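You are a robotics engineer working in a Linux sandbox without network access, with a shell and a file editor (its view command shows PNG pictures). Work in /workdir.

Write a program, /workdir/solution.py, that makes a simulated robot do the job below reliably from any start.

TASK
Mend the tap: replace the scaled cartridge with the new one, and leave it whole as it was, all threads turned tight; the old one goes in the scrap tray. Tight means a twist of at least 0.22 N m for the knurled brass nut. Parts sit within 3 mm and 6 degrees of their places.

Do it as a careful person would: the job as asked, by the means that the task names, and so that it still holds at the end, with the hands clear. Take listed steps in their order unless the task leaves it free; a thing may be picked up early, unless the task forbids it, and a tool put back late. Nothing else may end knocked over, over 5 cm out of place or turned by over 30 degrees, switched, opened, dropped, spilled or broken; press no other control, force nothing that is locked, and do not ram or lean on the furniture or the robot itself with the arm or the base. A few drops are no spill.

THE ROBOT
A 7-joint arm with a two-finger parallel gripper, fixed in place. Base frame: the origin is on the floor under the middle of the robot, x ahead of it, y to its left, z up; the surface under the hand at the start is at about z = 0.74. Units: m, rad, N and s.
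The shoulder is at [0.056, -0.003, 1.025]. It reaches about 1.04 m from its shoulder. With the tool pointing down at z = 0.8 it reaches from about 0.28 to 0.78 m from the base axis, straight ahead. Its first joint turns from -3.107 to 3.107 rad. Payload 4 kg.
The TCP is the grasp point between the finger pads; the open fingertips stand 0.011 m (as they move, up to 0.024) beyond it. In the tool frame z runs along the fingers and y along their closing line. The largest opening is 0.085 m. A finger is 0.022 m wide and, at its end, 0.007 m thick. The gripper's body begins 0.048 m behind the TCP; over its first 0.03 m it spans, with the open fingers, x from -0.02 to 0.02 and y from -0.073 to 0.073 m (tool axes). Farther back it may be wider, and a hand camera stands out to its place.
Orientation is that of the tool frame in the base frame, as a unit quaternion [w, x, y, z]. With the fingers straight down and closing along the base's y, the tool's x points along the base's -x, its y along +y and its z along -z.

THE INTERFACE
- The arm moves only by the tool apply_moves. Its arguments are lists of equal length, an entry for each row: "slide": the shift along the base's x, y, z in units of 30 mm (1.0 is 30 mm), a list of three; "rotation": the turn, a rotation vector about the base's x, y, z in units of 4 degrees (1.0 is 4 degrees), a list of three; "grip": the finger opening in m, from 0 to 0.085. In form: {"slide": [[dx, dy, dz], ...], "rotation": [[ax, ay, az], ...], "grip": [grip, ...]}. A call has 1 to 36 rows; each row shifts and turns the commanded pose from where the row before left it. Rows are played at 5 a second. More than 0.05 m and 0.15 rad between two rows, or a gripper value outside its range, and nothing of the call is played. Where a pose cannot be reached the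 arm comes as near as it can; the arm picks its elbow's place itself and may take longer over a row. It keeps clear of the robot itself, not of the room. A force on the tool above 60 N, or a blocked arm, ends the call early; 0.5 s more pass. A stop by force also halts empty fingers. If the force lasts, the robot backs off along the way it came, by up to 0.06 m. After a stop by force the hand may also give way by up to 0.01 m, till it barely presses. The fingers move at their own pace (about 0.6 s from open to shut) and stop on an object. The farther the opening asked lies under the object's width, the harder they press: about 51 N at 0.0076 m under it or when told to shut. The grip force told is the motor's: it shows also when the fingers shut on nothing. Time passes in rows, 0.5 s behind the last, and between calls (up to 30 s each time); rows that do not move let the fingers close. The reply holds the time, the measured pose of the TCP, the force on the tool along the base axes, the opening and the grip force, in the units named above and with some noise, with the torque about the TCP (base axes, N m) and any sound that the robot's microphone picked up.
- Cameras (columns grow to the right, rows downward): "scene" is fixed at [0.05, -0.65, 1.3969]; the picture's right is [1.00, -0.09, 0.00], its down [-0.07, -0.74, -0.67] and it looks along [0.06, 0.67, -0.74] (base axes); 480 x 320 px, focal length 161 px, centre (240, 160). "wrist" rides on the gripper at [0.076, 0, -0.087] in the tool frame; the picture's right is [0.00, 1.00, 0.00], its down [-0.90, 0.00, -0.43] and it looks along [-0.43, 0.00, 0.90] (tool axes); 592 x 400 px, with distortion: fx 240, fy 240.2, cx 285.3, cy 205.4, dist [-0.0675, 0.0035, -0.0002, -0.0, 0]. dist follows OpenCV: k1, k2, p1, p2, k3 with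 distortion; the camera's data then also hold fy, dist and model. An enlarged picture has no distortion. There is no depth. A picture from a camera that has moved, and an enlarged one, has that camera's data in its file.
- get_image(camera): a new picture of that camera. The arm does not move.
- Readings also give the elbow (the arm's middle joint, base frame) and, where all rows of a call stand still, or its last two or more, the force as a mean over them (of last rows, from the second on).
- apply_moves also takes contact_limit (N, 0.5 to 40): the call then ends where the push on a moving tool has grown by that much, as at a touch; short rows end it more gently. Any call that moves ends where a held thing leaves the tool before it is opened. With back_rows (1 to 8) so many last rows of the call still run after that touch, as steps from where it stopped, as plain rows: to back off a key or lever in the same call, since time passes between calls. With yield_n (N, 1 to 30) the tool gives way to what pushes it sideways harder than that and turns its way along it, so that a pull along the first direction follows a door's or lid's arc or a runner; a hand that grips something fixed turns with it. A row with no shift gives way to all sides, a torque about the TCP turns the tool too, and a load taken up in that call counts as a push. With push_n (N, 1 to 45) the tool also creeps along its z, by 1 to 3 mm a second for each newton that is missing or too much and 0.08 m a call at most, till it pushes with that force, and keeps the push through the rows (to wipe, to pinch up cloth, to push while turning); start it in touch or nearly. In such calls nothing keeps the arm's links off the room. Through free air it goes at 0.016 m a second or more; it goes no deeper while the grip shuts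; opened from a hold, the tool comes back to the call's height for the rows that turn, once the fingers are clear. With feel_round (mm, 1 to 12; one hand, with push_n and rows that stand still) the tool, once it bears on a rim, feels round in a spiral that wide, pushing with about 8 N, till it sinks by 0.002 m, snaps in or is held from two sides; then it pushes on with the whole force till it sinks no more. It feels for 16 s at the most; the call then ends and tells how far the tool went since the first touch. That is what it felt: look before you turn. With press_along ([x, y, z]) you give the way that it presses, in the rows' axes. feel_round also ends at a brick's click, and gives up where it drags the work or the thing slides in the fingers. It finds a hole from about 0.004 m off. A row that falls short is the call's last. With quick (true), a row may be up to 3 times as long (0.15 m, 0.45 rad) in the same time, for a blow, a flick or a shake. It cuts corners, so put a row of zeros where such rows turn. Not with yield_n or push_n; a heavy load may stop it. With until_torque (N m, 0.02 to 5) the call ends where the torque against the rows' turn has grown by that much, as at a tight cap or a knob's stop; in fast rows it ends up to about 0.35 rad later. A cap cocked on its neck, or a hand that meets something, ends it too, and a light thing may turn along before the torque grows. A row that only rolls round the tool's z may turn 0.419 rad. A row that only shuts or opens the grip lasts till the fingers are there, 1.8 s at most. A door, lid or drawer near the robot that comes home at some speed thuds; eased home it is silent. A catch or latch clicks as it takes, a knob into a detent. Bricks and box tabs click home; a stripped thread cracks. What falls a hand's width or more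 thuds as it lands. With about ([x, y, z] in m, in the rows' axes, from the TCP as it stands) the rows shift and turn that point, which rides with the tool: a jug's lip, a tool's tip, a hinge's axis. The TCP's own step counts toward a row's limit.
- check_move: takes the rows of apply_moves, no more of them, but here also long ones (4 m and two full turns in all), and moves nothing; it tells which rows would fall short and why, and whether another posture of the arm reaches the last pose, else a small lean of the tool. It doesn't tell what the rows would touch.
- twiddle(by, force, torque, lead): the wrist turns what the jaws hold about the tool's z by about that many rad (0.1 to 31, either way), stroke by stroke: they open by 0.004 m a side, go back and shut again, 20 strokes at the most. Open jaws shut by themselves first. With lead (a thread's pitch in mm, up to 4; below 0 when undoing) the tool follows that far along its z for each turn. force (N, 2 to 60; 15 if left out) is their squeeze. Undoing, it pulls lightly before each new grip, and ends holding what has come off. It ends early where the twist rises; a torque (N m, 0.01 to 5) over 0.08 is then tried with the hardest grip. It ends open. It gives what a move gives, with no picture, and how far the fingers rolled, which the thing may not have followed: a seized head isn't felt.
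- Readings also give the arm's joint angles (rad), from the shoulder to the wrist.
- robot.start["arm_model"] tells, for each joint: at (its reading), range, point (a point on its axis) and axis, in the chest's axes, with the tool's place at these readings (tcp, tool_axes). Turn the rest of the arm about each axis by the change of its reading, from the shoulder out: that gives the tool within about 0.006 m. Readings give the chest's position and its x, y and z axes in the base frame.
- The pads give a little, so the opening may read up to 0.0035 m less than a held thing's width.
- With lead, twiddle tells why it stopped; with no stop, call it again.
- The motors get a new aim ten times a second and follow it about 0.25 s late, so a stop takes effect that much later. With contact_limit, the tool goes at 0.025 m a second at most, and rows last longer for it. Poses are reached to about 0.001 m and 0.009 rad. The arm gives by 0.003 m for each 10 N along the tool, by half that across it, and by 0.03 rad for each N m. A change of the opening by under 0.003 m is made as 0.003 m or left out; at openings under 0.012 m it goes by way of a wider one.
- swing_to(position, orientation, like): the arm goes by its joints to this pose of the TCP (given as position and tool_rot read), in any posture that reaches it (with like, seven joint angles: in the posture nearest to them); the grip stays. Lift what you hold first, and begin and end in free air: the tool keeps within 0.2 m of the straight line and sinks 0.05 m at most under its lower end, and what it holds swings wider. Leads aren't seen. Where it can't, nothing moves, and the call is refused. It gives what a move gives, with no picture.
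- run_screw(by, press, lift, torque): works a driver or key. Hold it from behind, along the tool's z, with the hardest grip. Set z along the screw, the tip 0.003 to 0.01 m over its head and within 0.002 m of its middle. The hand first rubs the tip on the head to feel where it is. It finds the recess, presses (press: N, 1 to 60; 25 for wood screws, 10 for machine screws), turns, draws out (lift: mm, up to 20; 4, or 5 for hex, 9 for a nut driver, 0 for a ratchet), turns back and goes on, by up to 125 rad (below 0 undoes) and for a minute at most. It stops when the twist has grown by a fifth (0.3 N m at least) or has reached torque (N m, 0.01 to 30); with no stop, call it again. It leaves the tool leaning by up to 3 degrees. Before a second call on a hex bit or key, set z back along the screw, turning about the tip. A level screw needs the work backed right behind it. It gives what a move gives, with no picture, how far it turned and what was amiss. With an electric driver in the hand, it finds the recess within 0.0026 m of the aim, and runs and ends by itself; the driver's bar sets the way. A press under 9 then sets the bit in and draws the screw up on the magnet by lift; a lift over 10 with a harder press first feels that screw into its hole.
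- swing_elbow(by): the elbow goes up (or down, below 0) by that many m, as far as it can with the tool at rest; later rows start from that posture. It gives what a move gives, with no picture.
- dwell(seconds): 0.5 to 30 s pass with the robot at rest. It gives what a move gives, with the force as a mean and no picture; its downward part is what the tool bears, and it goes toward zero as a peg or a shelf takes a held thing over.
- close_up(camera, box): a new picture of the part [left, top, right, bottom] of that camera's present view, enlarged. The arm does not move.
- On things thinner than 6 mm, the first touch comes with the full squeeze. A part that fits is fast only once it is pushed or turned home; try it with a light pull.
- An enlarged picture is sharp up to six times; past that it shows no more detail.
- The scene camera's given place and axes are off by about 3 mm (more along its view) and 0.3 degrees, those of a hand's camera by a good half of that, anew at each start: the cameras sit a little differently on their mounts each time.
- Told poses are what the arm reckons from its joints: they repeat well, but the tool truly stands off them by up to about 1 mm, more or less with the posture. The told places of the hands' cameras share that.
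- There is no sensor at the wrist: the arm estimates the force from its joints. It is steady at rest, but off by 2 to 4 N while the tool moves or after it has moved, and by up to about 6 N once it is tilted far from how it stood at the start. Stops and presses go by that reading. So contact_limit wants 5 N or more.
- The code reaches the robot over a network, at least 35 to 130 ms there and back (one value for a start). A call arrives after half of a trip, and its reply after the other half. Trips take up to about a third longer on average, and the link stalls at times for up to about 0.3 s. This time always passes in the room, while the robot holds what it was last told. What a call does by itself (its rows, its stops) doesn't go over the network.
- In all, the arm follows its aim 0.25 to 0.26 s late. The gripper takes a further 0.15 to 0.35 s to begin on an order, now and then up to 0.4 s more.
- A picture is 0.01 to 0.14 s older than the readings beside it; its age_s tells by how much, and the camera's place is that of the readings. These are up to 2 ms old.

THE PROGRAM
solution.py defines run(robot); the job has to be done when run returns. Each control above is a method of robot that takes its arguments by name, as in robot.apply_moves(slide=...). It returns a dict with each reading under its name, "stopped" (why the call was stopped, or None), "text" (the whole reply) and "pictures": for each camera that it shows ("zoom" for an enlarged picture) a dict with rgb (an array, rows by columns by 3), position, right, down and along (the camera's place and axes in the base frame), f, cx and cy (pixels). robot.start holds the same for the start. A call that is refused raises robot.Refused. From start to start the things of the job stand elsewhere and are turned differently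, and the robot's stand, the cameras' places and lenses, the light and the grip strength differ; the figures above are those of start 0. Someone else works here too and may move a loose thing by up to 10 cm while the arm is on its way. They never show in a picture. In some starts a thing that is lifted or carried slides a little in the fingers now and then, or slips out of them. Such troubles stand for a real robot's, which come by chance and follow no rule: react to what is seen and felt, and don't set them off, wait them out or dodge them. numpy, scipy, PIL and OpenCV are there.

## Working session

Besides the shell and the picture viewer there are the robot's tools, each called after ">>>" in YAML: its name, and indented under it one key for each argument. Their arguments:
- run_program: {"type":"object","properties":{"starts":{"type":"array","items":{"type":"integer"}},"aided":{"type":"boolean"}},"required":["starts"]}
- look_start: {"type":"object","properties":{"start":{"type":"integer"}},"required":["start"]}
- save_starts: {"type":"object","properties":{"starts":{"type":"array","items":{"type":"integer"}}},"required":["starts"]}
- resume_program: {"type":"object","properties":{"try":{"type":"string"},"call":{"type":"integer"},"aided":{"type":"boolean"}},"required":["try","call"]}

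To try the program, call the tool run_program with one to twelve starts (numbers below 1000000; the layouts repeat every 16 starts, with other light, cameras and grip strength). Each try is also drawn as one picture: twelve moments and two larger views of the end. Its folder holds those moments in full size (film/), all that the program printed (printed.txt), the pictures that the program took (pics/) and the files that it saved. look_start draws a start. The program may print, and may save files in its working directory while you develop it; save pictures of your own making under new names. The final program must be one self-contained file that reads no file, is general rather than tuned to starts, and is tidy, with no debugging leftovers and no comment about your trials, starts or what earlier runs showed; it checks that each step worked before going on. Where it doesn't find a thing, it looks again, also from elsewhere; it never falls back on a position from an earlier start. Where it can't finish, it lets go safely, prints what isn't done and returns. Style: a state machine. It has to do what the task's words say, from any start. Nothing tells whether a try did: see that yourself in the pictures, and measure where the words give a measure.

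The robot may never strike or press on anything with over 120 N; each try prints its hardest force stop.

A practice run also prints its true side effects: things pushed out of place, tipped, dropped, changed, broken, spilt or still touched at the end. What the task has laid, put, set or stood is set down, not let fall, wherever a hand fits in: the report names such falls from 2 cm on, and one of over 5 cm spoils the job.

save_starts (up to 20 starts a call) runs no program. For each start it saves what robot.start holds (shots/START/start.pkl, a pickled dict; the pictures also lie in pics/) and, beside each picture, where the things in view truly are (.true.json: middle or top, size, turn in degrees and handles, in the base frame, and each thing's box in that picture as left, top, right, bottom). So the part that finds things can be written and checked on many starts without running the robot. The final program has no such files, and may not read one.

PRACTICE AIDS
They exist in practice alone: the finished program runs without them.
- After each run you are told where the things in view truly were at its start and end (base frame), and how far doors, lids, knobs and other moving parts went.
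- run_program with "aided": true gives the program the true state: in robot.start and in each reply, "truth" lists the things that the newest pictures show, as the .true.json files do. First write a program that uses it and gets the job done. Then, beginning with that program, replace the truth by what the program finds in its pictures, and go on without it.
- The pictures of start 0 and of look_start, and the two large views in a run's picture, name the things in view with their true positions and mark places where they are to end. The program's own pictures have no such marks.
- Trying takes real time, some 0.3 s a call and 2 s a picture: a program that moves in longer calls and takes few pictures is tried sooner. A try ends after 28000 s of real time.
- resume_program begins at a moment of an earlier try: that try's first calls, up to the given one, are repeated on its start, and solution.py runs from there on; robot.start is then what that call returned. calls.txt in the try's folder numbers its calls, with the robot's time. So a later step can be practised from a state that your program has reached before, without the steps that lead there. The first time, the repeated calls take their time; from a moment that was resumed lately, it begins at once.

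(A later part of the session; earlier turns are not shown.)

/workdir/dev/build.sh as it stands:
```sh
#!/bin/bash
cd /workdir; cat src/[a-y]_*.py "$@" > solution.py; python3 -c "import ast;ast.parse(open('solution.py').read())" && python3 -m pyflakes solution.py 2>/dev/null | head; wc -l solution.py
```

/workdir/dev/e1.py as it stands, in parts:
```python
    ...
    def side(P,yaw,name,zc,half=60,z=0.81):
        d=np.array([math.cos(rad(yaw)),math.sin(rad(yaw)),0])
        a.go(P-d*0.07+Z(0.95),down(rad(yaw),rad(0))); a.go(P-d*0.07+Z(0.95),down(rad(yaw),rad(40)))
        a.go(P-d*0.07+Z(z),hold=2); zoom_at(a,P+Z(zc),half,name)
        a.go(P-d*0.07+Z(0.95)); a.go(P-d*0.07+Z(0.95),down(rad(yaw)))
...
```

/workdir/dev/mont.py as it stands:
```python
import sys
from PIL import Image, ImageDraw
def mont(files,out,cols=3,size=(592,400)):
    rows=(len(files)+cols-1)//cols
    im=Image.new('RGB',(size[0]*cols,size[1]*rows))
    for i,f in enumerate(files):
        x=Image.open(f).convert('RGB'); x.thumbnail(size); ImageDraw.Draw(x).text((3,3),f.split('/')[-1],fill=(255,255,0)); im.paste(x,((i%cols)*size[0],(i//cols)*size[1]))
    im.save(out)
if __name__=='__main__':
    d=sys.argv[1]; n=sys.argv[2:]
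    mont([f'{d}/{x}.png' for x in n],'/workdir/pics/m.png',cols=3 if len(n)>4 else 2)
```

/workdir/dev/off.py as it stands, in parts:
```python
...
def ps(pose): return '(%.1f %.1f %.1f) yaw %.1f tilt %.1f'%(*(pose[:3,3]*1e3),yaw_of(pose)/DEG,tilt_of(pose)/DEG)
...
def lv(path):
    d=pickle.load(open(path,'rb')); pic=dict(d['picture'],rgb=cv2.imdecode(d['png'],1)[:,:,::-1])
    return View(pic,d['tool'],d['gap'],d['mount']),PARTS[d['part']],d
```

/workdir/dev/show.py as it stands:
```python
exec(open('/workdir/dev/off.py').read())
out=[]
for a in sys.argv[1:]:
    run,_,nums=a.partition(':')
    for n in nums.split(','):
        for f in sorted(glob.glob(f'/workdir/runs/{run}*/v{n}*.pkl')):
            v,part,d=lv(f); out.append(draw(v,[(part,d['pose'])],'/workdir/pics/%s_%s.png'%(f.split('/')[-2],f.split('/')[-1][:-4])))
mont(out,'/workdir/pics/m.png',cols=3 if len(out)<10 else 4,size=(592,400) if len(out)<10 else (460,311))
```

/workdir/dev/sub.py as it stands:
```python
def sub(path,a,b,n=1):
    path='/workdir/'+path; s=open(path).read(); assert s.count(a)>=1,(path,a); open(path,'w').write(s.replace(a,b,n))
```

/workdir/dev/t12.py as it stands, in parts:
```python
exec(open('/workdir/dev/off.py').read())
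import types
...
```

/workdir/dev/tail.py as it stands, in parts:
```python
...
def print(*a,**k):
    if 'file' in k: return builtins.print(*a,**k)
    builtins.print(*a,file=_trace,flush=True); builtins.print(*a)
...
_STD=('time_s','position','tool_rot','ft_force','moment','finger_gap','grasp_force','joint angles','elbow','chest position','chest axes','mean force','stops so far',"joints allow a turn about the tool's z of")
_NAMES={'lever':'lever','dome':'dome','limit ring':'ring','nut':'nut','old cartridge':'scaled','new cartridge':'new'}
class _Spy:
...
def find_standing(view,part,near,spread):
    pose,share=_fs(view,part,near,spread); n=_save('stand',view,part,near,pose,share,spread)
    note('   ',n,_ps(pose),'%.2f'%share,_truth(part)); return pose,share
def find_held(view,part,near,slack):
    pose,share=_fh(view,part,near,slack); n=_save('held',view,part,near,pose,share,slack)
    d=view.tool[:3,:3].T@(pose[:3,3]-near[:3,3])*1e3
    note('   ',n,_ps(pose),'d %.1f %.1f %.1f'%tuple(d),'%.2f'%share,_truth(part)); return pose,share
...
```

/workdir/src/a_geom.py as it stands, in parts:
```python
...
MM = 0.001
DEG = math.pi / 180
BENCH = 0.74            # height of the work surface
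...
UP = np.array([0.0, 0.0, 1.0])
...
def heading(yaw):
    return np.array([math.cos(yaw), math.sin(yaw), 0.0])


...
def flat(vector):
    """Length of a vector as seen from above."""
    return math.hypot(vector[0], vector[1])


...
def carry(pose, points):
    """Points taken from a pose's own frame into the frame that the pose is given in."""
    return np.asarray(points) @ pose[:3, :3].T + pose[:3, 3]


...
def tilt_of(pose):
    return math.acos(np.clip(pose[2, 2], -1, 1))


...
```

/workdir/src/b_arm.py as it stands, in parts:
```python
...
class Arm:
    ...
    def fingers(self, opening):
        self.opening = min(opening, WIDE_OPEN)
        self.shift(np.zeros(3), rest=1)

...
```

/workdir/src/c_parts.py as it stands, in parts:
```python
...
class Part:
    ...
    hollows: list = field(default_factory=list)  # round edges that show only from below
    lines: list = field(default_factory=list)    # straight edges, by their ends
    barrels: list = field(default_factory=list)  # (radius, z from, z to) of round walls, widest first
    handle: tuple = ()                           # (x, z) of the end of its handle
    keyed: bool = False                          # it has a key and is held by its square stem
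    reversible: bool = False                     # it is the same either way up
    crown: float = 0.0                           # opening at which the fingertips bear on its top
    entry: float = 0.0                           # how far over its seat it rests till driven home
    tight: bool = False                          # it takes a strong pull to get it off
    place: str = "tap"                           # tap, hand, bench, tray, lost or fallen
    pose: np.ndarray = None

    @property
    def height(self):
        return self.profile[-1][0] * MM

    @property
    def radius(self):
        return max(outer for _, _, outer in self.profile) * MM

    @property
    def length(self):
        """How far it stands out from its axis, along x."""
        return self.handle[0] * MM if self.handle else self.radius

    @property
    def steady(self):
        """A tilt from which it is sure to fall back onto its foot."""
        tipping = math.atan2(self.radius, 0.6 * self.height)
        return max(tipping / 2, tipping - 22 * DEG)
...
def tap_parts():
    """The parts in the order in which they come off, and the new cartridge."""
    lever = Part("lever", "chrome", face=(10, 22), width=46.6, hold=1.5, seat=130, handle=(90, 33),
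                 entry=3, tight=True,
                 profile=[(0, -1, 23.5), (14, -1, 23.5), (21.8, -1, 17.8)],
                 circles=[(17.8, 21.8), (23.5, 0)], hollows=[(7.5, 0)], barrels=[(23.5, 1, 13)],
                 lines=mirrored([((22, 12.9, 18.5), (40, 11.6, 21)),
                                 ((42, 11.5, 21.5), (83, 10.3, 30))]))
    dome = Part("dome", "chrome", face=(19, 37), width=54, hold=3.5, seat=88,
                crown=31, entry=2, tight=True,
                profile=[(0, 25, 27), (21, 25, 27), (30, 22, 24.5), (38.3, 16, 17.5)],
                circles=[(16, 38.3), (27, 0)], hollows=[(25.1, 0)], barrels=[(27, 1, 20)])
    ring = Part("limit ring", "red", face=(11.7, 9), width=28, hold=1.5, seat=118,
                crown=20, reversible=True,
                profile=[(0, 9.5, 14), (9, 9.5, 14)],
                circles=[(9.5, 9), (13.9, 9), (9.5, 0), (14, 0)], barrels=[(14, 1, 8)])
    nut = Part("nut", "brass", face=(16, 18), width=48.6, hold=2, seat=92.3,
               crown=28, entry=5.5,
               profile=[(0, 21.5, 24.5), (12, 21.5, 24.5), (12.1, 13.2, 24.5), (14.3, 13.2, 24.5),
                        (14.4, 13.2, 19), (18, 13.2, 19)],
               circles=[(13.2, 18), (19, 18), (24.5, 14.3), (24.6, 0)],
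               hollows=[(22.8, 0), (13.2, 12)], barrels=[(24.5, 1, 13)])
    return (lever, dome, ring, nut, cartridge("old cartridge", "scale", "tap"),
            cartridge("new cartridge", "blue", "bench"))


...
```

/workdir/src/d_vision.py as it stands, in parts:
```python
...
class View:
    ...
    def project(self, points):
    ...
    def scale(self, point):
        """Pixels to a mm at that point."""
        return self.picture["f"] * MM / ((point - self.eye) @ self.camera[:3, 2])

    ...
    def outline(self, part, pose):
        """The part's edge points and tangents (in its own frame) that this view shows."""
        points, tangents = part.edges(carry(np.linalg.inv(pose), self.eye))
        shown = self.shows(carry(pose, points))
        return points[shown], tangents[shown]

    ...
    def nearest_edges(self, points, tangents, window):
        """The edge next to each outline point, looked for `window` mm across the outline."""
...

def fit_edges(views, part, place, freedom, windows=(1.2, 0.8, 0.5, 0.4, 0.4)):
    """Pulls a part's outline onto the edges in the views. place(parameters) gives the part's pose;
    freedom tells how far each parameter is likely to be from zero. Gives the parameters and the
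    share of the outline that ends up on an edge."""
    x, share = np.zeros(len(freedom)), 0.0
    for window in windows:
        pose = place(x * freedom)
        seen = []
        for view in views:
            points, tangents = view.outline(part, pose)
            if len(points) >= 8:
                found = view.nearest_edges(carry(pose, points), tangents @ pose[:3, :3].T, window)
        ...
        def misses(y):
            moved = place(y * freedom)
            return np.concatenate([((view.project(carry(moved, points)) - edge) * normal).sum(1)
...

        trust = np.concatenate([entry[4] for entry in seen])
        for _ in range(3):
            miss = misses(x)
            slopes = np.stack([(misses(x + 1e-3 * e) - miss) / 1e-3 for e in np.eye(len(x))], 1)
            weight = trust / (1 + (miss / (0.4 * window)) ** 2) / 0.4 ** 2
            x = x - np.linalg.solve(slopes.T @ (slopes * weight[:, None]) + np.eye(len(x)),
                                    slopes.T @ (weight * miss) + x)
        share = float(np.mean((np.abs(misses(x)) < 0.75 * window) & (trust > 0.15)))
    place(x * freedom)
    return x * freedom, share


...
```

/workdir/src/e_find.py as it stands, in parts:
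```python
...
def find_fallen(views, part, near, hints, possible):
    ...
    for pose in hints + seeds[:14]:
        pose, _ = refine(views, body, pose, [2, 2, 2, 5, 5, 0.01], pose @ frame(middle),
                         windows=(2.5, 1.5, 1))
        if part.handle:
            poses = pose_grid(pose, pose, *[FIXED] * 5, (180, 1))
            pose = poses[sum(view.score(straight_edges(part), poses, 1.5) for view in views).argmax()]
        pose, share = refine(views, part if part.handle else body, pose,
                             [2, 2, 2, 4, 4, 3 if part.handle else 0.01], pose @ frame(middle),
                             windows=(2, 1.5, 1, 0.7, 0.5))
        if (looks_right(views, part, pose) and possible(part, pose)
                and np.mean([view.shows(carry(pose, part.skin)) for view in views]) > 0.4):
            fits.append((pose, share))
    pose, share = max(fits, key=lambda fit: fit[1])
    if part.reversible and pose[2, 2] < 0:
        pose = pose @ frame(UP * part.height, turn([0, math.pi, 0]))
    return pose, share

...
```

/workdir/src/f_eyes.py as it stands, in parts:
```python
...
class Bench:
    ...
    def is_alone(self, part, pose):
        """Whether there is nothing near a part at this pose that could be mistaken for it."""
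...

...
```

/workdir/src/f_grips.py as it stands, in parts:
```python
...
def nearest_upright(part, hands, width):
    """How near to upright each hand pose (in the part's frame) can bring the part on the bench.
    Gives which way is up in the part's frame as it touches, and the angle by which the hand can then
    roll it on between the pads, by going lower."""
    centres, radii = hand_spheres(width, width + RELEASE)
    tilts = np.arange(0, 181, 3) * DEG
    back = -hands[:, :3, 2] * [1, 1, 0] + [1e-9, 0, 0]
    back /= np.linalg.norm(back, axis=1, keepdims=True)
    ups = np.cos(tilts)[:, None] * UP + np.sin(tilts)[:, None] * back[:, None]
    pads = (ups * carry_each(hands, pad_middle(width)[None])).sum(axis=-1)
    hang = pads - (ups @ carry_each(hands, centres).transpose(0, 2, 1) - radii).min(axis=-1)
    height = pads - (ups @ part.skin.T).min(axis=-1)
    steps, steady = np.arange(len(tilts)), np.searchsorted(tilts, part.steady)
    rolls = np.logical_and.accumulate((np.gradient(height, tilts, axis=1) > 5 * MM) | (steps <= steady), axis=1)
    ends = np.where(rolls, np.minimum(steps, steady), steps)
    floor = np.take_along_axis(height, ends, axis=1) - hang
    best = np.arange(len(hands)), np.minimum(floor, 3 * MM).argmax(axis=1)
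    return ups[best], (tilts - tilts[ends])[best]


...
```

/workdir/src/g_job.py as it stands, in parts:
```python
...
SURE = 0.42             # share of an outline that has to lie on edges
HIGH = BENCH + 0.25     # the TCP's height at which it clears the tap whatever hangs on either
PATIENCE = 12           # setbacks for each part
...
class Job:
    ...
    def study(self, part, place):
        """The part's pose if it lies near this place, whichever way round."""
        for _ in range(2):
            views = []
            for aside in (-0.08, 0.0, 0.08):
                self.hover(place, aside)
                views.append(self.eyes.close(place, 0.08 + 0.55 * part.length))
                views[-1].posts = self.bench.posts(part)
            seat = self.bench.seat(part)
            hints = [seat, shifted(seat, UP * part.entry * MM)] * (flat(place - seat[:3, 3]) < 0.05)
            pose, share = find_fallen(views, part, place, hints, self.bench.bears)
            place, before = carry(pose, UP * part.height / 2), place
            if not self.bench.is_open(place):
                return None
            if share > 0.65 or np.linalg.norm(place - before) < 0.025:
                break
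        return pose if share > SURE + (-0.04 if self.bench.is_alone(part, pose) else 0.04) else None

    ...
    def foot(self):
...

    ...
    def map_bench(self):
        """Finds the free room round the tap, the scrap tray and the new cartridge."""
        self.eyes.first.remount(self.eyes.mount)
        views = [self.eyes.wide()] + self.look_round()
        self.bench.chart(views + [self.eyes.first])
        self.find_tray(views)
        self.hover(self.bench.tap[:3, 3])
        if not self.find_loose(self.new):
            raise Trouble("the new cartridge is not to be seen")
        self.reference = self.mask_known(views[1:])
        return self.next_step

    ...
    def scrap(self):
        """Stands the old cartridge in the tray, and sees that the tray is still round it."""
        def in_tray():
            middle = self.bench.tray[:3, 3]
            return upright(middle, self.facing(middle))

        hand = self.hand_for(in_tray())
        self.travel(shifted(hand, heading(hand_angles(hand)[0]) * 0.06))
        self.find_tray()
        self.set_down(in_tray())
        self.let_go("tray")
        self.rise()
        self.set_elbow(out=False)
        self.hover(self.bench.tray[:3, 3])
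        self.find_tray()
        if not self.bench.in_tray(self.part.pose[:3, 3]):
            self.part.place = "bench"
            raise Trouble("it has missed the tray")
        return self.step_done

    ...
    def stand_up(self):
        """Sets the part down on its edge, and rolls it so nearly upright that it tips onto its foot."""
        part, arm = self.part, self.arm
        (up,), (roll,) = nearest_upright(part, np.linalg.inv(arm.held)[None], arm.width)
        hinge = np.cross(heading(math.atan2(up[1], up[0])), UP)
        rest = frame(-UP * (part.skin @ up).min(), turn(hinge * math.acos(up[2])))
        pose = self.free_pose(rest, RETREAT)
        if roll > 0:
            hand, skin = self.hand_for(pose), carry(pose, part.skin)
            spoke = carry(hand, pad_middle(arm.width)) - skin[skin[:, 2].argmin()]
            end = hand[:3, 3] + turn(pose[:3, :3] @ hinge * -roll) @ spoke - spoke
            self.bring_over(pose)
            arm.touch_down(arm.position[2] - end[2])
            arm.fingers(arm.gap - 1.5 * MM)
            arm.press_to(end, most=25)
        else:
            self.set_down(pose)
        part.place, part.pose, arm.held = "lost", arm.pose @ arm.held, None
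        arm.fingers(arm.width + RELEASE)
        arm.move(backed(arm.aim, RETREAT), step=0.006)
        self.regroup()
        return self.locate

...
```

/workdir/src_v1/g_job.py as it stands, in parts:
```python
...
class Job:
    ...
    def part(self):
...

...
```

```bash
cd /workdir && grep -E "^(2[5-9]|3[0-9]|4[0-5]) " runs/035_start0/log.txt | cut -c1-150
```

```text
25 apply_moves  d 0.0 0.0 0.0 p 425.5 -311.6 778.1 F 2.5 -0.4 -0.8 M -0.31 0.29 -0.32 g 53.9 41N j3 -0.09
27 apply_moves  d 0.0 0.0 212.7 p 425.2 -311.9 991.1 F 2.2 -1.1 -1.3 M -0.33 0.2 -0.41 g 53.9 40N j3 -0.14
29 apply_moves  d -209.8 -99.2 0.0 p 215.3 -409.8 990.7 F 3.0 -0.2 -2.4 M -0.25 -0.01 -0.02 g 53.9 41N j3 -0.20
30 apply_moves  d 0.0 0.0 -184.6 p 215.4 -410.1 806.3 F 2.4 0.0 -2.5 M -0.34 -0.13 0.03 g 53.9 40N j3 -1.10
31 apply_moves  d 0.0 0.0 -15.0 p 215.0 -409.5 791.3 F 3.1 -0.9 -0.6 M -0.32 0.2 0.11 g 53.9 40N j3 -1.07
32 apply_moves {'contact_limit': 6} d 0.0 0.0 -27.6 p 215.5 -409.7 770.1 F 2.4 -0.1 -1.1 M -0.33 0.04 -0.2 g 53.9 41N j3 -1.04 stopped in row 14: the 
33 apply_moves  d 0.0 0.0 0.0 p 215.5 -409.6 770.1 F 2.5 -0.1 -1.5 M -0.32 0.04 -0.18 g 53.2 0N j3 -1.04
34 apply_moves  d -3.9 1.6 -2.7 p 211.2 -407.9 767.5 F 3.0 0.2 -0.3 M -0.28 0.21 -0.17 g 53.2 0N j3 -1.03
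35 apply_moves  d -3.8 1.6 -2.9 p 207.5 -407.0 764.5 F 2.8 -0.1 -1.4 M -0.25 -0.03 -0.11 g 53.2 0N j3 -1.02
36 apply_moves  d -1.2 1.2 -0.8 p 206.2 -405.5 763.3 F 4.4 -2.9 -1.2 M -0.18 0.08 0.08 g 53.2 0N j3 -1.02
37 apply_moves  d -1.1 0.4 -0.5 p 205.1 -405.3 763.3 F 3.7 -2.8 -1.2 M -0.11 0.08 0.12 g 53.2 0N j3 -1.02
39 apply_moves  d 0.0 0.0 0.0 p 205.0 -405.3 763.3 F 3.7 -2.8 -1.3 M -0.1 0.08 0.12 g 64.0 0N j3 -1.02
40 apply_moves  d -85.0 37.5 37.0 p 119.3 -367.5 800.7 F 0.6 -2.6 -1.1 M -0.09 -0.13 0.23 g 64.0 0N j3 -0.94
41 apply_moves  d 0.0 0.0 189.7 p 120.3 -367.4 990.5 F 2.8 -1.5 -0.5 M -0.15 0.12 0.0 g 64.0 0N j3 -1.26
42 swing_to {'position': [0.14097035670950026, -0.4935166448405224, 1.01], 'orientation': [np.float64(0.0), np.float64(0.762148513551985), np.float64(
43 apply_moves  d 0.0 0.0 0.0 p 141.0 -493.5 1010.1 F -0.4 -2.6 -0.5 M 0.27 -0.02 -0.14 g 80.1 0N j3 0.04
44 apply_moves  d 117.0 184.9 -20.2 p 257.9 -307.6 989.5 F 0.1 -2.5 0.7 M 0.34 0.07 -0.1 g 80.1 0N j3 -0.07
45 dwell {'seconds': 0.6} d 0.0 0.0 0.0 p 257.9 -308.3 989.4 F 0.2 -2.5 1.0 M 0.33 0.08 -0.1 g 80.1 0N j3 -0.07
```

```bash
cd /workdir && tail -22 runs/035_start0/trace.txt | cut -c1-160; python3 dev/show.py 035_start0:87,88,89
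```

```text
    v70_fallen_dome near [  33. -648.  762.] (31.1 -664.5 777.9) y180.0 t179.8 0.74 T(32 -664 740) y-26 t180
take_fallen dome #390 1063s
    grasp True w 54.0 gap 53.9 twist 152 lean -55 roll -0 pinch [-1.  1.  7.]
stand_up dome #399 1094s
    set down #400 (652.2 -124.7 761.8) y29.1 t54.0 r 0.61 twist -30 lean 71 roll 0
    release T(712 -172 740) y-122 t180
locate dome #414 1136s
    v75_fallen_dome near [ 646. -120.  765.] (709.1 -171.9 778.4) y-16.2 t132.1 0.13 T(712 -172 740) y-122 t180
    v78_fallen_dome near [ 695. -169.  766.] (711.7 -172.2 778.0) y180.0 t179.8 0.75 T(712 -172 740) y-122 t180
take_fallen dome #433 1157s
    grasp True w 54.0 gap 53.9 twist 149 lean -55 roll 0 pinch [-1. -1.  8.]
stand_up dome #442 1187s
    set down #443 (28.2 -460.7 761.8) y-18.1 t54.0 r 0.46 twist -45 lean 71 roll -0
    release T(-43 -484 740) y42 t180
locate dome #460 1240s
    v83_fallen_dome near [  35. -455.  765.] (-10.3 -401.0 764.9) y144.1 t99.8 0.16 T(-43 -484 740) y42 t180
    v86_fallen_dome near [   4. -414.  762.] (34.8 -352.3 762.7) y135.0 t94.4 0.37 T(-43 -484 740) y42 t180
    v89_fallen_dome near [ 418. -363.  765.] (449.4 -383.0 768.8) y-45.0 t96.9 0.60 T(-43 -484 740) y42 t180
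take_fallen dome #494 1301s
dome, take_fallen: the hand cannot get at it
Not done: dome to the bench
END 1311s 497 calls; steps left 1
```

View /workdir/pics/m.png

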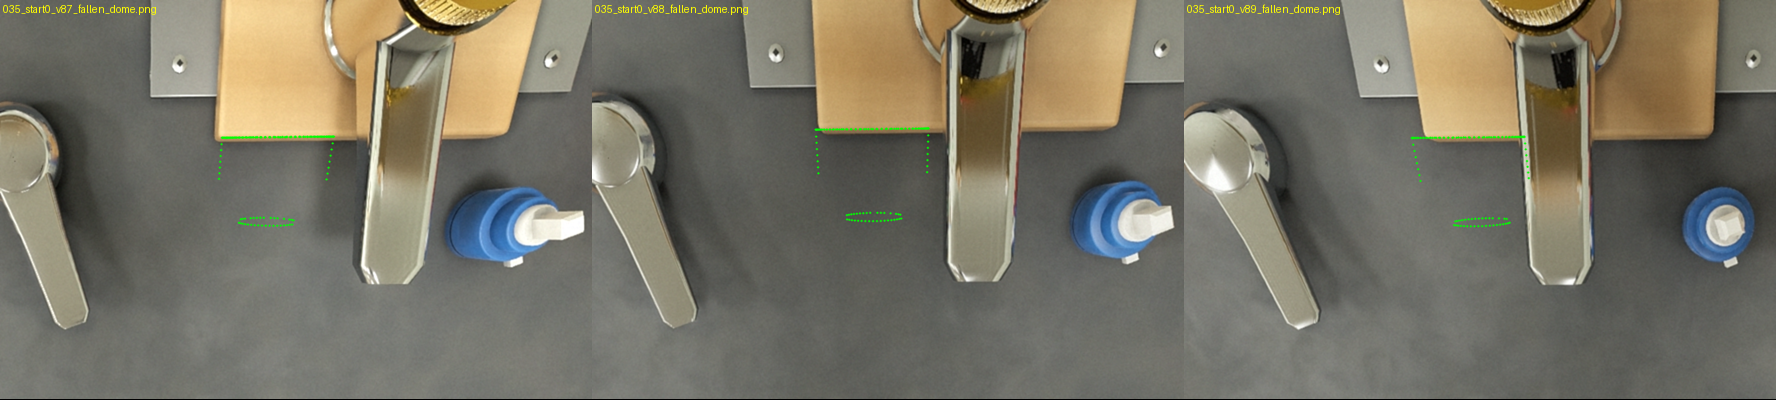

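```bash
cd /workdir && cat > dev/t15.py <<'EOF'
exec(open('/workdir/dev/off.py').read())
N={'lever':'lever','dome':'dome','limit ring':'ring','nut':'nut','old cartridge':'scaled','new cartridge':'new'}
def shares(V,part,pose):
    body=part if part.handle else replace(part,lines=[])
    hit=[];nn=[]
    for v in V:
        p,t=v.outline(body,pose)
        if len(p)<8: continue
        e,n,tr=v.nearest_edges(carry(pose,p),t@pose[:3,:3].T,0.5)
        m=((v.project(carry(pose,p))-e)*n).sum(1)/v.scale(pose[:3,3])
        hit.append((np.abs(m)<0.375)&(tr>0.15)); nn.append(n)
    if not hit: return 0,0
    hit=np.concatenate(hit); nn=np.vstack(nn)
    w=(nn@np.array([heading(a)[:2] for a in np.arange(8)*math.pi/8]).T)**2
    return hit.mean(),((hit@w)/w.sum(0)).min()
rows=[]
for run in sorted(glob.glob('runs/03[0-5]_*')):
    fs=sorted(glob.glob(run+'/v*_fallen_*.pkl'),key=lambda f:int(os.path.basename(f)[1:].split('_')[0]))
    for k in range(0,len(fs)-2,3):
        L=[lv(f) for f in fs[k:k+3]]; part,d=L[-1][1:]
        if d['share']<0.33 or not isinstance(d['extra'],dict): continue
        V=[l[0] for l in L]
        for v in V: v.posts=d['extra']['posts']
        T=[t for t in d['truth'] or [] if N[part.name] in t['name'] and 'centre' in t]
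        pose=d['pose']; ok='?'
        if T:
            c=carry(pose,[0.03,0,0.015] if part.handle else UP*part.height/2); ok='T' if flat(c-np.array(T[0]['centre']))<0.012 and abs(tilt_of(pose)/DEG-T[0]['tilt'])<12 or part.reversible else 'f'
        else: ok='f'
        rows.append((ok,part.name,*shares(V,part,pose),d['share'],fs[k+2][5:-4],ps(pose)))
for r in sorted(rows,key=lambda r:(r[0],r[3])):
    if r[0]=='f' or r[3]<0.6: print(r[0],'%-14s'%r[1],'mean %.2f worst %.2f was %.2f'%r[2:5],*r[5:])
EOF
python3 dev/t15.py
```

```text
T dome           mean 0.31 worst 0.29 was 0.34 033_start8/v34_fallen_dome (297.2 -538.5 773.9) yaw 69.2 tilt 107.5
T lever          mean 0.39 worst 0.29 was 0.46 033_start3/v13_fallen_lever (632.9 -120.3 739.7) yaw 121.2 tilt 1.2
T lever          mean 0.42 worst 0.33 was 0.46 033_start3/v40_fallen_lever (633.0 -120.2 742.7) yaw 119.7 tilt 5.2
T dome           mean 0.40 worst 0.33 was 0.41 032_start5/v12_fallen_dome (322.8 -354.2 779.4) yaw 41.5 tilt 170.1
T dome           mean 0.38 worst 0.36 was 0.40 033_start8/v37_fallen_dome (297.7 -537.8 773.4) yaw 69.1 tilt 110.1
T lever          mean 0.45 worst 0.36 was 0.47 033_start3/v43_fallen_lever (631.2 -120.9 740.9) yaw 119.8 tilt 0.9
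T lever          mean 0.50 worst 0.37 was 0.50 032_start9/v51_fallen_lever (168.8 -426.9 748.8) yaw 47.0 tilt 6.3
T dome           mean 0.47 worst 0.38 was 0.49 033_start8/v68_fallen_dome (203.4 -528.2 740.2) yaw 76.6 tilt 5.3
T dome           mean 0.41 worst 0.38 was 0.36 032_start2/v37_fallen_dome (449.5 -519.6 834.6) yaw 0.1 tilt 4.3
T dome           mean 0.44 worst 0.39 was 0.46 033_start0/v16_fallen_dome (459.9 -204.9 771.2) yaw 170.9 tilt 110.1
T dome           mean 0.43 worst 0.40 was 0.48 033_start8/v58_fallen_dome (297.6 -537.4 771.9) yaw 69.1 tilt 110.2
T new cartridge  mean 0.53 worst 0.43 was 0.52 033_start5/v03_fallen_new (644.8 -320.7 739.8) yaw 0.0 tilt 0.7
T dome           mean 0.45 worst 0.44 was 0.48 033_start0/v13_fallen_dome (459.9 -204.8 771.5) yaw 179.8 tilt 109.9
T lever          mean 0.51 worst 0.44 was 0.52 032_start9/v54_fallen_lever (171.7 -426.6 741.0) yaw 48.0 tilt 4.4
T lever          mean 0.51 worst 0.48 was 0.53 032_start3/v10_fallen_lever (562.7 -351.4 761.5) yaw -47.9 tilt 169.6
T old cartridge  mean 0.53 worst 0.48 was 0.54 033_start8/v17_fallen_old (288.1 -653.3 760.3) yaw 17.7 tilt 77.3
T dome           mean 0.54 worst 0.48 was 0.57 033_start0/v43_fallen_dome (465.2 -195.0 778.2) yaw 93.1 tilt 132.0
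T lever          mean 0.56 worst 0.49 was 0.58 032_start2/v33_fallen_lever (299.9 -411.1 743.3) yaw 9.0 tilt 1.2
T new cartridge  mean 0.56 worst 0.50 was 0.57 031_start7/v03_fallen_new (297.5 -325.8 741.4) yaw -0.0 tilt 0.0
T dome           mean 0.54 worst 0.51 was 0.57 033_start8/v71_fallen_dome (203.9 -525.2 739.8) yaw 0.0 tilt 0.9
T lever          mean 0.55 worst 0.51 was 0.55 032_start2/v28_fallen_lever (553.7 -440.8 765.7) yaw -58.2 tilt 166.7
T dome           mean 0.53 worst 0.51 was 0.53 032_start2/v77_fallen_dome (452.4 -523.3 836.3) yaw 0.0 tilt 1.6
T new cartridge  mean 0.60 worst 0.52 was 0.60 032_start3/v03_fallen_new (552.4 -394.1 739.7) yaw -0.0 tilt 0.1
T dome           mean 0.55 worst 0.52 was 0.52 033_start5/v07_fallen_dome (453.2 -453.5 829.5) yaw 135.3 tilt 1.5
T dome           mean 0.55 worst 0.52 was 0.56 033_start8/v63_fallen_dome (157.7 -550.1 739.0) yaw 0.0 tilt 0.6
T new cartridge  mean 0.54 worst 0.53 was 0.54 031_start1/v14_fallen_new (489.1 -212.8 737.8) yaw -102.9 tilt 0.2
T dome           mean 0.62 worst 0.55 was 0.64 032_start2/v82_fallen_dome (381.0 -305.9 740.3) yaw 0.0 tilt 0.2
T old cartridge  mean 0.59 worst 0.55 was 0.62 033_start3/v51_fallen_old (191.2 -583.2 742.7) yaw -0.0 tilt 0.2
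T dome           mean 0.58 worst 0.55 was 0.59 031_start7/v07_fallen_dome (614.7 -383.0 740.8) yaw 0.0 tilt 0.3
T dome           mean 0.59 worst 0.56 was 0.61 033_start0/v40_fallen_dome (465.3 -195.1 779.1) yaw 93.1 tilt 132.1
T limit ring     mean 0.60 worst 0.56 was 0.60 032_start2/v87_fallen_limit (207.5 -550.8 740.9) yaw -18.1 tilt 1.1
T dome           mean 0.59 worst 0.56 was 0.58 034_start0/v08_fallen_dome (201.7 -408.8 739.1) yaw 0.0 tilt 0.3
T dome           mean 0.60 worst 0.57 was 0.59 033_start0/v88_fallen_dome (87.4 -574.0 739.4) yaw -138.7 tilt 3.4
T nut            mean 0.60 worst 0.57 was 0.60 032_start2/v92_fallen_nut (553.7 -278.9 765.0) yaw -146.0 tilt 90.1
T nut            mean 0.67 worst 0.58 was 0.67 032_start9/v11_fallen_nut (557.4 -438.6 739.8) yaw -0.1 tilt 1.0
T old cartridge  mean 0.63 worst 0.58 was 0.63 032_start9/v15_fallen_old (247.7 -652.1 759.9) yaw -166.2 tilt 78.0
T nut            mean 0.65 worst 0.59 was 0.62 031_start7/v19_fallen_nut (417.1 -416.6 835.9) yaw 138.4 tilt 0.3
T lever          mean 0.66 worst 0.59 was 0.66 032_start9/v46_fallen_lever (503.7 -403.3 763.3) yaw 151.7 tilt 172.5
T dome           mean 0.68 worst 0.59 was 0.65 032_start5/v57_fallen_dome (694.5 -11.9 779.0) yaw 41.4 tilt 177.7
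T lever          mean 0.65 worst 0.60 was 0.66 032_start9/v43_fallen_lever (503.6 -403.3 763.9) yaw 151.3 tilt 172.4
f dome           mean 0.60 worst 0.01 was 0.60 035_start0/v89_fallen_dome (449.4 -383.0 768.8) yaw -45.0 tilt 96.9
f dome           mean 0.33 worst 0.06 was 0.35 033_start0/v77_fallen_dome (384.3 -447.6 771.0) yaw -45.0 tilt 93.5
f dome           mean 0.39 worst 0.06 was 0.42 033_start0/v07_fallen_dome (450.8 -385.7 773.6) yaw 134.9 tilt 85.7
f dome           mean 0.37 worst 0.07 was 0.37 035_start0/v86_fallen_dome (34.8 -352.3 762.7) yaw 135.0 tilt 94.4
f dome           mean 0.43 worst 0.09 was 0.44 032_start2/v56_fallen_dome (592.3 -677.5 758.4) yaw -30.1 tilt 61.3
f dome           mean 0.45 worst 0.10 was 0.46 032_start2/v49_fallen_dome (585.3 -662.7 764.9) yaw -30.0 tilt 63.7
f nut            mean 0.43 worst 0.12 was 0.44 032_start2/v148_fallen_nut (512.1 -561.4 764.8) yaw 133.8 tilt 88.0
f nut            mean 0.35 worst 0.13 was 0.35 032_start2/v130_fallen_nut (385.3 -590.6 763.5) yaw 46.2 tilt 72.7
f nut            mean 0.36 worst 0.14 was 0.36 033_start5/v46_fallen_nut (716.9 -801.6 773.6) yaw -122.1 tilt 93.6
f nut            mean 0.23 worst 0.15 was 0.33 033_start5/v94_fallen_nut (0.7 -382.2 793.2) yaw -46.6 tilt 92.5
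f nut            mean 0.39 worst 0.15 was 0.38 033_start5/v91_fallen_nut (722.3 -809.0 771.9) yaw -126.4 tilt 94.0
f nut            mean 0.39 worst 0.15 was 0.39 033_start5/v49_fallen_nut (726.6 -808.3 768.9) yaw -126.4 tilt 93.7
f nut            mean 0.40 worst 0.15 was 0.40 032_start2/v151_fallen_nut (487.4 -559.9 765.5) yaw 127.9 tilt 89.7
f nut            mean 0.33 worst 0.18 was 0.34 033_start5/v55_fallen_nut (-22.9 -409.5 798.2) yaw -45.0 tilt 99.8
f nut            mean 0.37 worst 0.20 was 0.34 033_start5/v88_fallen_nut (698.9 -770.2 795.7) yaw -126.0 tilt 97.1
f nut            mean 0.33 worst 0.21 was 0.34 033_start5/v97_fallen_nut (50.8 -333.3 792.1) yaw -45.0 tilt 100.9
f lever          mean 0.35 worst 0.21 was 0.33 033_start3/v37_fallen_lever (614.6 -568.2 782.6) yaw 177.9 tilt 101.6
f dome           mean 0.36 worst 0.22 was 0.37 032_start2/v71_fallen_dome (688.3 -622.9 779.3) yaw -65.5 tilt 55.2
f nut            mean 0.36 worst 0.24 was 0.36 032_start2/v139_fallen_nut (798.3 -991.6 764.2) yaw -134.8 tilt 98.0
f dome           mean 0.33 worst 0.24 was 0.36 032_start2/v62_fallen_dome (752.6 -1005.4 772.5) yaw -152.9 tilt 101.3
f nut            mean 0.39 worst 0.24 was 0.42 033_start5/v19_fallen_nut (449.8 -385.7 766.9) yaw 132.6 tilt 90.6
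f dome           mean 0.30 worst 0.24 was 0.33 032_start2/v65_fallen_dome (737.9 -955.4 791.7) yaw -142.9 tilt 104.8
f lever          mean 0.34 worst 0.25 was 0.34 033_start3/v25_fallen_lever (381.6 -452.4 844.4) yaw 134.8 tilt 7.9
f nut            mean 0.50 worst 0.25 was 0.50 033_start5/v16_fallen_nut (450.8 -385.0 763.5) yaw 134.6 tilt 91.9
f lever          mean 0.42 worst 0.25 was 0.36 033_start3/v07_fallen_lever (401.5 -396.5 772.3) yaw -137.6 tilt 83.7
f nut            mean 0.30 worst 0.25 was 0.36 032_start2/v178_fallen_nut (451.1 -522.0 822.0) yaw 154.6 tilt 15.6
f nut            mean 0.31 worst 0.26 was 0.34 033_start5/v67_fallen_nut (453.3 -452.5 831.5) yaw 135.3 tilt 0.8
f dome           mean 0.42 worst 0.26 was 0.43 032_start2/v68_fallen_dome (682.8 -681.1 768.3) yaw 52.5 tilt 89.3
f dome           mean 0.38 worst 0.27 was 0.39 033_start0/v10_fallen_dome (425.8 -426.3 799.4) yaw -136.4 tilt 131.2
f dome           mean 0.44 worst 0.28 was 0.46 033_start8/v49_fallen_dome (457.5 -520.5 809.7) yaw 102.8 tilt 6.8
f dome           mean 0.38 worst 0.30 was 0.39 033_start8/v55_fallen_dome (452.1 -522.6 827.5) yaw 154.3 tilt 10.5
f nut            mean 0.35 worst 0.30 was 0.35 033_start5/v40_fallen_nut (455.4 -452.6 835.9) yaw 135.0 tilt 8.3
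f nut            mean 0.34 worst 0.31 was 0.37 033_start5/v34_fallen_nut (454.2 -454.5 830.0) yaw 135.3 tilt 6.8
f nut            mean 0.36 worst 0.32 was 0.36 032_start2/v157_fallen_nut (452.2 -521.0 823.5) yaw 154.4 tilt 15.9
f nut            mean 0.42 worst 0.32 was 0.38 033_start5/v13_fallen_nut (461.1 -397.7 767.6) yaw -46.9 tilt 93.4
f nut            mean 0.36 worst 0.33 was 0.36 033_start5/v82_fallen_nut (454.6 -454.6 829.4) yaw 135.3 tilt 7.2
f lever          mean 0.48 worst 0.33 was 0.42 033_start3/v16_fallen_lever (636.8 -118.2 746.2) yaw 116.1 tilt 21.6
f nut            mean 0.39 worst 0.34 was 0.39 033_start5/v31_fallen_nut (454.4 -454.4 829.4) yaw 135.4 tilt 6.9
f dome           mean 0.38 worst 0.34 was 0.39 033_start0/v37_fallen_dome (465.7 -200.4 764.1) yaw -111.2 tilt 6.0
f old cartridge  mean 0.37 worst 0.34 was 0.36 033_start8/v14_fallen_old (321.2 -643.7 767.7) yaw 17.8 tilt 101.7
f dome           mean 0.44 worst 0.34 was 0.40 032_start2/v74_fallen_dome (437.8 -529.1 827.5) yaw 19.0 tilt 23.8
f nut            mean 0.41 worst 0.35 was 0.38 033_start5/v64_fallen_nut (454.0 -454.5 829.2) yaw 135.3 tilt 6.9
f nut            mean 0.37 worst 0.36 was 0.41 033_start5/v37_fallen_nut (453.4 -452.2 832.6) yaw 135.3 tilt 4.9
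f lever          mean 0.39 worst 0.36 was 0.39 032_start2/v10_fallen_lever (455.1 -520.6 850.6) yaw 136.8 tilt 8.7
f dome           mean 0.44 worst 0.36 was 0.44 032_start2/v46_fallen_dome (609.8 -707.3 764.9) yaw -144.5 tilt 77.4
f dome           mean 0.44 worst 0.38 was 0.40 032_start2/v40_fallen_dome (451.6 -523.1 852.6) yaw 135.0 tilt 145.6
f dome           mean 0.41 worst 0.40 was 0.41 032_start2/v59_fallen_dome (686.7 -596.2 778.1) yaw -32.4 tilt 111.9
f dome           mean 0.43 worst 0.41 was 0.43 032_start2/v53_fallen_dome (633.3 -681.3 773.0) yaw -32.4 tilt 115.3
f dome           mean 0.76 worst 0.70 was 0.77 032_start5/v23_fallen_dome (432.4 -240.4 778.1) yaw 180.0 tilt 179.5
f dome           mean 0.77 worst 0.72 was 0.78 032_start5/v52_fallen_dome (9.4 -560.9 778.3) yaw 180.0 tilt 179.4
f dome           mean 0.76 worst 0.73 was 0.76 032_start5/v67_fallen_dome (619.7 -45.9 778.1) yaw 180.0 tilt 179.7
f dome           mean 0.77 worst 0.74 was 0.80 033_start0/v32_fallen_dome (277.1 -442.9 778.5) yaw 69.3 tilt 179.8
f dome           mean 0.75 worst 0.75 was 0.75 035_start0/v19_fallen_dome (434.4 -220.9 777.8) yaw 180.0 tilt 179.7
f dome           mean 0.87 worst 0.85 was 0.86 032_start5/v39_fallen_dome (453.0 -266.6 777.8) yaw 180.0 tilt 179.6
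```

```bash
cd /workdir && python3 - <<'EOF'
exec(open('dev/sub.py').read())
sub('src/d_vision.py','''    freedom tells how far each parameter is likely to be from zero. Gives the parameters and the
    share of the outline that ends up on an edge."""''','''    freedom tells how far each parameter is likely to be from zero. Gives the parameters, and the
    share of the outline that ends up on an edge in the direction where that share is least."""''')
sub('src/d_vision.py','''        share = float(np.mean((np.abs(misses(x)) < 0.75 * window) & (trust > 0.15)))
''','''        hits = (np.abs(misses(x)) < 0.75 * window) & (trust > 0.15)
        ways = np.array([heading(way)[:2] for way in np.arange(8) * math.pi / 8])
        facing = (np.vstack([entry[3] for entry in seen]) @ ways.T) ** 2
        share = float((hits @ facing / facing.sum(axis=0)).min())
''')
EOF
cat > dev/t16.py <<'EOF'
exec(open('/workdir/dev/off.py').read())
from multiprocessing import Pool
def one(f):
    v,part,d=lv(f)
    if '_stand_' in f: pose,sh=find_standing(v,part,d['near'],d['extra'])
    else: pose,sh=find_held(v,part,d['near'],d['extra'])
    return f[5:-4],d['share'],sh,np.linalg.norm(pose[:3,3]-d['pose'][:3,3])*1e3
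fs=sorted(glob.glob('runs/03[0-4]_*/v*_stand_*.pkl')+glob.glob('runs/03[0-4]_*/v*_held_*.pkl'))
with Pool(4) as p: R=p.map(one,fs)
print(len(R))
for kind in ('stand','held'):
  for n in ('lever','dome','limit','nut','old','new'):
    r=[x for x in R if kind+'_'+n in x[0]]
    if r: print(kind,n,len(r),'old',np.round(np.percentile([x[1] for x in r],[0,10,50]),2),'new',np.round(np.percentile([x[2] for x in r],[0,10,50]),2))
for x in R:
    if x[2]<0.45 or x[3]>0.3: print(x[0],'%.2f %.2f d %.1f'%x[1:])
EOF
nproc; OMP_NUM_THREADS=1 python3 dev/t16.py
```

```text
2
209
stand lever 10 old [0.56 0.56 0.6 ] new [0.41 0.47 0.52]
stand dome 16 old [0.1  0.52 0.89] new [0.03 0.49 0.83]
stand limit 8 old [0.73 0.78 0.84] new [0.66 0.72 0.81]
stand nut 13 old [0.66 0.74 0.8 ] new [0.6  0.65 0.76]
stand old 1 old [0.39 0.39 0.39] new [0.37 0.37 0.37]
stand new 28 old [0.69 0.73 0.82] new [0.64 0.68 0.77]
held lever 22 old [0.49 0.55 0.65] new [0.36 0.48 0.6 ]
held dome 22 old [0.62 0.7  0.8 ] new [0.54 0.63 0.73]
held limit 36 old [0.71 0.74 0.78] new [0.6  0.66 0.72]
held nut 34 old [0.36 0.66 0.72] new [0.28 0.62 0.67]
held old 3 old [0.7  0.71 0.72] new [0.52 0.54 0.62]
held new 16 old [0.67 0.71 0.77] new [0.62 0.64 0.7 ]
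030_start0/v02_held_lever 0.54 0.48 d 3.9
030_start0/v06_held_old 0.77 0.74 d 4.3
030_start2/v02_held_lever 0.49 0.43 d 0.0
030_start3/v02_held_lever 0.61 0.53 d 1.4
030_start3/v03_held_dome 0.73 0.69 d 5.5
030_start5/v03_held_dome 0.62 0.54 d 5.1
030_start8/v02_held_lever 0.61 0.49 d 2.7
031_start1/v27_stand_lever 0.56 0.48 d 2.3
031_start1/v28_held_lever 0.52 0.36 d 4.2
031_start12/v10_held_new 0.86 0.80 d 1.6
031_start12/v11_held_new 0.83 0.76 d 1.1
031_start12/v21_stand_lever 0.59 0.41 d 3.0
032_start2/v107_held_new 0.71 0.70 d 1.7
032_start9/v07_held_nut 0.36 0.28 d 0.0
032_start9/v08_held_nut 0.51 0.46 d 0.4
032_start9/v23_held_new 0.78 0.82 d 1.4
032_start9/v55_stand_lever 0.60 0.54 d 2.3
032_start9/v56_held_lever 0.60 0.64 d 1.2
033_start0/v65_held_new 0.82 0.79 d 1.8
033_start0/v93_held_lever 0.64 0.59 d 1.5
033_start3/v52_stand_old 0.39 0.37 d 0.0
033_start3/v71_held_lever 0.69 0.71 d 1.2
033_start8/v22_held_nut 0.74 0.75 d 0.4
033_start8/v65_stand_dome 0.10 0.03 d 0.0
```

```bash
cd /workdir && python3 - <<'EOF'
exec(open('dev/sub.py').read())
sub('src/d_vision.py','''def fit_edges(views, part, place, freedom, windows=(1.2, 0.8, 0.5, 0.4, 0.4)):''','''def fit_edges(views, part, place, freedom, windows=(1.2, 0.8, 0.5, 0.4, 0.4), all_round=False):''')
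sub('src/d_vision.py','''Gives the parameters, and the
    share of the outline that ends up on an edge in the direction where that share is least."""''','''Gives the parameters and the
    share of the outline that ends up on an edge; with all_round, the least share of any direction."""''')
sub('src/d_vision.py','''        ways = np.array([heading(way)[:2] for way in np.arange(8) * math.pi / 8])
        facing = (np.vstack([entry[3] for entry in seen]) @ ways.T) ** 2
        share = float((hits @ facing / facing.sum(axis=0)).min())
''','''        share = hits.mean()
        if all_round:
            ways = np.array([heading(way)[:2] for way in np.arange(8) * math.pi / 8])
            facing = (np.vstack([entry[3] for entry in seen]) @ ways.T) ** 2
            share = (hits @ facing / facing.sum(axis=0)).min()
''')
sub('src/e_find.py','windows=(2, 1.5, 1, 0.7, 0.5))','windows=(2, 1.5, 1, 0.7, 0.5), all_round=True)')
sub('src/g_job.py','if share > 0.65 or np.linalg.norm','if share > 0.6 or np.linalg.norm')
sub('src/g_job.py','return pose if share > SURE + (-0.04 if self.bench.is_alone(part, pose) else 0.04) else None','return pose if share > (LIKELY if self.bench.is_alone(part, pose) else SURE) else None')
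sub('src/g_job.py','''HIGH = BENCH''','''LIKELY = 0.3            # the share that will do where nothing else has edges
HIGH = BENCH''')
# no loosening; stiff parts go by way of their side
sub('src/g_job.py','''            arm.fingers(arm.gap - 1.5 * MM)
''','')
sub('src/c_parts.py','''    @property
    def steady(self):
        """A tilt from which it is sure to fall back onto its foot."""
        tipping = math.atan2(self.radius, 0.6 * self.height)
        return max(tipping / 2, tipping - 22 * DEG)
''','''    @property
    def tipping(self):
        """The tilt beyond which it falls over."""
        return math.atan2(self.radius, 0.6 * self.height)

    @property
    def steady(self):
        """A tilt from which it falls back onto its foot without much rocking."""
        return max(self.tipping / 2, self.tipping - 22 * DEG)
''')
sub('src/c_parts.py','''    tight: bool = False ''','''    flank: float = 90.0                          # its tilt in degrees as it lies on its side
    tight: bool = False ''')
sub('src/c_parts.py','crown=31, entry=2, tight=True,','crown=31, entry=2, flank=111, tight=True,')
sub('src/f_grips.py','''    Gives which way is up in the part's frame as it touches, and the angle by which the hand can then
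    roll it on between the pads, by going lower."""''','''    Gives which way is up in the part's frame as it touches, and the angle by which the hand can then
    roll it on between the pads, by going lower. A part that would fall over goes on its side."""''')
sub('src/f_grips.py','''    rolls = np.logical_and.accumulate((np.gradient(height, tilts, axis=1) > 5 * MM) | (steps <= steady), axis=1)
''','''    leverage = np.gradient(height, tilts, axis=1)
    rolls = np.logical_and.accumulate((leverage > 0.028) | (steps <= steady), axis=1)
''')
sub('src/f_grips.py','''    best = np.arange(len(hands)), np.minimum(floor, 3 * MM).argmax(axis=1)
    return ups[best], (tilts - tilts[ends])[best]
''','''    each, best = np.arange(len(hands)), np.minimum(floor, 3 * MM).argmax(axis=1)
    best[tilts[ends[each, best]] > part.tipping] = np.abs(tilts - part.flank * DEG).argmin()
    return ups[each, best], (tilts - tilts[ends])[each, best]
''')
EOF
python3 dev/t12.py
```

```text
023_start2/ t115 r0.51 211 k 116 w 22 twist -88 lean 66 roll 25 -> tilt 42 roll 0 lean 48 pinch [ 0.  6. 11.] room 48 clut -10 floor 4.6 0.6s
030_start0/lever_ t173 r0.48 1905 k 39 w 47 twist 67 lean -43 roll -6 -> tilt 69 roll 30 lean 71 pinch [0. 0. 3.] room 46 clut 18 floor 3.0 0.7s
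030_start0/limit_ t1 r0.61 68 k 0 w 28 twist 40 lean -11 roll -0 -> tilt 6 roll 0 lean 4 pinch [ 0. -0. 12.] room 2 clut 131 floor 17.7 1.2s
030_start0/old_ t83 r0.64 884 k 52 w 35 twist -1 lean -3 roll 0 -> tilt 12 roll 0 lean 68 pinch [ 0. -0. 13.] room 21 clut 79 floor 7.7 0.9s
030_start2/dome_ t180 r0.69 6490 k 0 w 54 twist -66 lean 80 roll -0 -> tilt 48 roll 0 lean 52 pinch [ 0. -0.  3.] room 27 clut 2 floor 2.9 1.3s
030_start2/nut_ t1 r0.48 1012 k 0 w 49 twist -2 lean 4 roll 0 -> tilt 0 roll 0 lean 5 pinch [-0.  0. 13.] room 159 clut 174 floor 3.1 0.8s
030_start3/dome_ t180 r0.44 2188 k 0 w 54 twist 64 lean 80 roll 0 -> tilt 48 roll 0 lean 52 pinch [ 0. -0.  3.] room 23 clut 4 floor 2.4 1.3s
030_start3/lever_ t174 r0.52 986 k 0 w 47 twist -78 lean -35 roll 4 -> tilt 78 roll 39 lean 72 pinch [0. 0. 3.] room 11 clut 56 floor 5.3 0.7s
030_start5/dome_ t180 r0.69 3212 k 136 w 54 twist 34 lean 5 roll 0 -> tilt 111 roll 0 lean 64 pinch [-0. -0.  5.] room 12 clut 23 floor 22.3 1.3s
030_start5/nut_ t179 r0.54 2218 k 0 w 49 twist 122 lean -51 roll -0 -> tilt 60 roll 0 lean 70 pinch [-0. -0.  1.] room 116 clut 2 floor 2.7 0.9s
030_start5/old_ t91 r0.65 391 k 109 w 35 twist -0 lean 4 roll -0 -> tilt 12 roll 0 lean 83 pinch [ 0. -0. 40.] room 31 clut -4 floor 7.2 0.9s
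030_start8/dome_ t180 r0.49 3616 k 5 w 54 twist -85 lean 80 roll -0 -> tilt 48 roll 0 lean 52 pinch [-0.  0.  3.] room 15 clut 76 floor 2.3 1.3s
030_start8/lever_ t174 r0.55 955 k 0 w 47 twist 125 lean 10 roll -4 -> tilt 90 roll 51 lean 85 pinch [ 0. -0.  1.] room 9 clut 172 floor 9.5 0.7s
```

```bash
cd /workdir && sed -i 's/math.atan2(self.radius, 0.6 \* self.height)/math.atan2(self.radius, 0.68 * self.height)/; s/"""The tilt beyond which it falls over."""/"""The tilt beyond which it may fall over."""/' src/c_parts.py && python3 dev/t12.py && dev/build.sh dev/tail.py dev/res.py
```

```text
023_start2/ t115 r0.51 211 k 149 w 47 twist -14 lean 4 roll -35 -> tilt 90 roll 54 lean 35 pinch [-0.  0. -6.] room 13 clut 188 floor 2.1 0.5s
030_start0/lever_ t173 r0.48 1905 k 70 w 47 twist 8 lean -27 roll -0 -> tilt 87 roll 51 lean 73 pinch [0. 0. 5.] room 43 clut 138 floor 4.9 0.7s
030_start0/limit_ t1 r0.61 68 k 0 w 28 twist 40 lean -11 roll -0 -> tilt 6 roll 0 lean 4 pinch [ 0. -0. 12.] room 2 clut 131 floor 17.7 1.1s
030_start0/old_ t83 r0.64 884 k 52 w 35 twist -1 lean -3 roll 0 -> tilt 12 roll 0 lean 68 pinch [ 0. -0. 13.] room 21 clut 79 floor 7.7 0.8s
030_start2/dome_ t180 r0.69 6490 k 0 w 54 twist 99 lean -35 roll 0 -> tilt 111 roll 0 lean 34 pinch [ 0. -0.  5.] room 34 clut 11 floor 18.8 1.3s
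030_start2/nut_ t1 r0.48 1012 k 0 w 49 twist -2 lean 4 roll 0 -> tilt 0 roll 0 lean 5 pinch [-0.  0. 13.] room 159 clut 174 floor 3.1 0.8s
030_start3/dome_ t180 r0.44 2188 k 0 w 54 twist 109 lean 35 roll 0 -> tilt 111 roll 0 lean 34 pinch [ 0. -0.  5.] room 14 clut 126 floor 19.1 1.2s
030_start3/lever_ t174 r0.52 986 k 0 w 47 twist -78 lean -35 roll 4 -> tilt 78 roll 42 lean 72 pinch [0. 0. 3.] room 11 clut 56 floor 5.3 0.6s
030_start5/dome_ t180 r0.69 3212 k 135 w 54 twist 34 lean 5 roll 0 -> tilt 111 roll 0 lean 64 pinch [-0. -0.  5.] room 12 clut 23 floor 22.3 1.2s
030_start5/nut_ t179 r0.54 2218 k 0 w 49 twist 122 lean -51 roll -0 -> tilt 60 roll 0 lean 70 pinch [-0. -0.  1.] room 116 clut 2 floor 2.7 0.9s
030_start5/old_ t91 r0.65 391 k 109 w 35 twist -0 lean 4 roll -0 -> tilt 12 roll 0 lean 83 pinch [ 0. -0. 40.] room 31 clut -4 floor 7.2 0.8s
030_start8/dome_ t180 r0.49 3616 k 48 w 54 twist 141 lean -35 roll -0 -> tilt 111 roll 0 lean 34 pinch [-0.  0.  5.] room 34 clut 233 floor 19.3 1.2s
030_start8/lever_ t174 r0.55 955 k 0 w 47 twist 125 lean 10 roll -4 -> tilt 90 roll 54 lean 85 pinch [ 0. -0.  1.] room 9 clut 172 floor 9.5 0.6s
1956 solution.py
```

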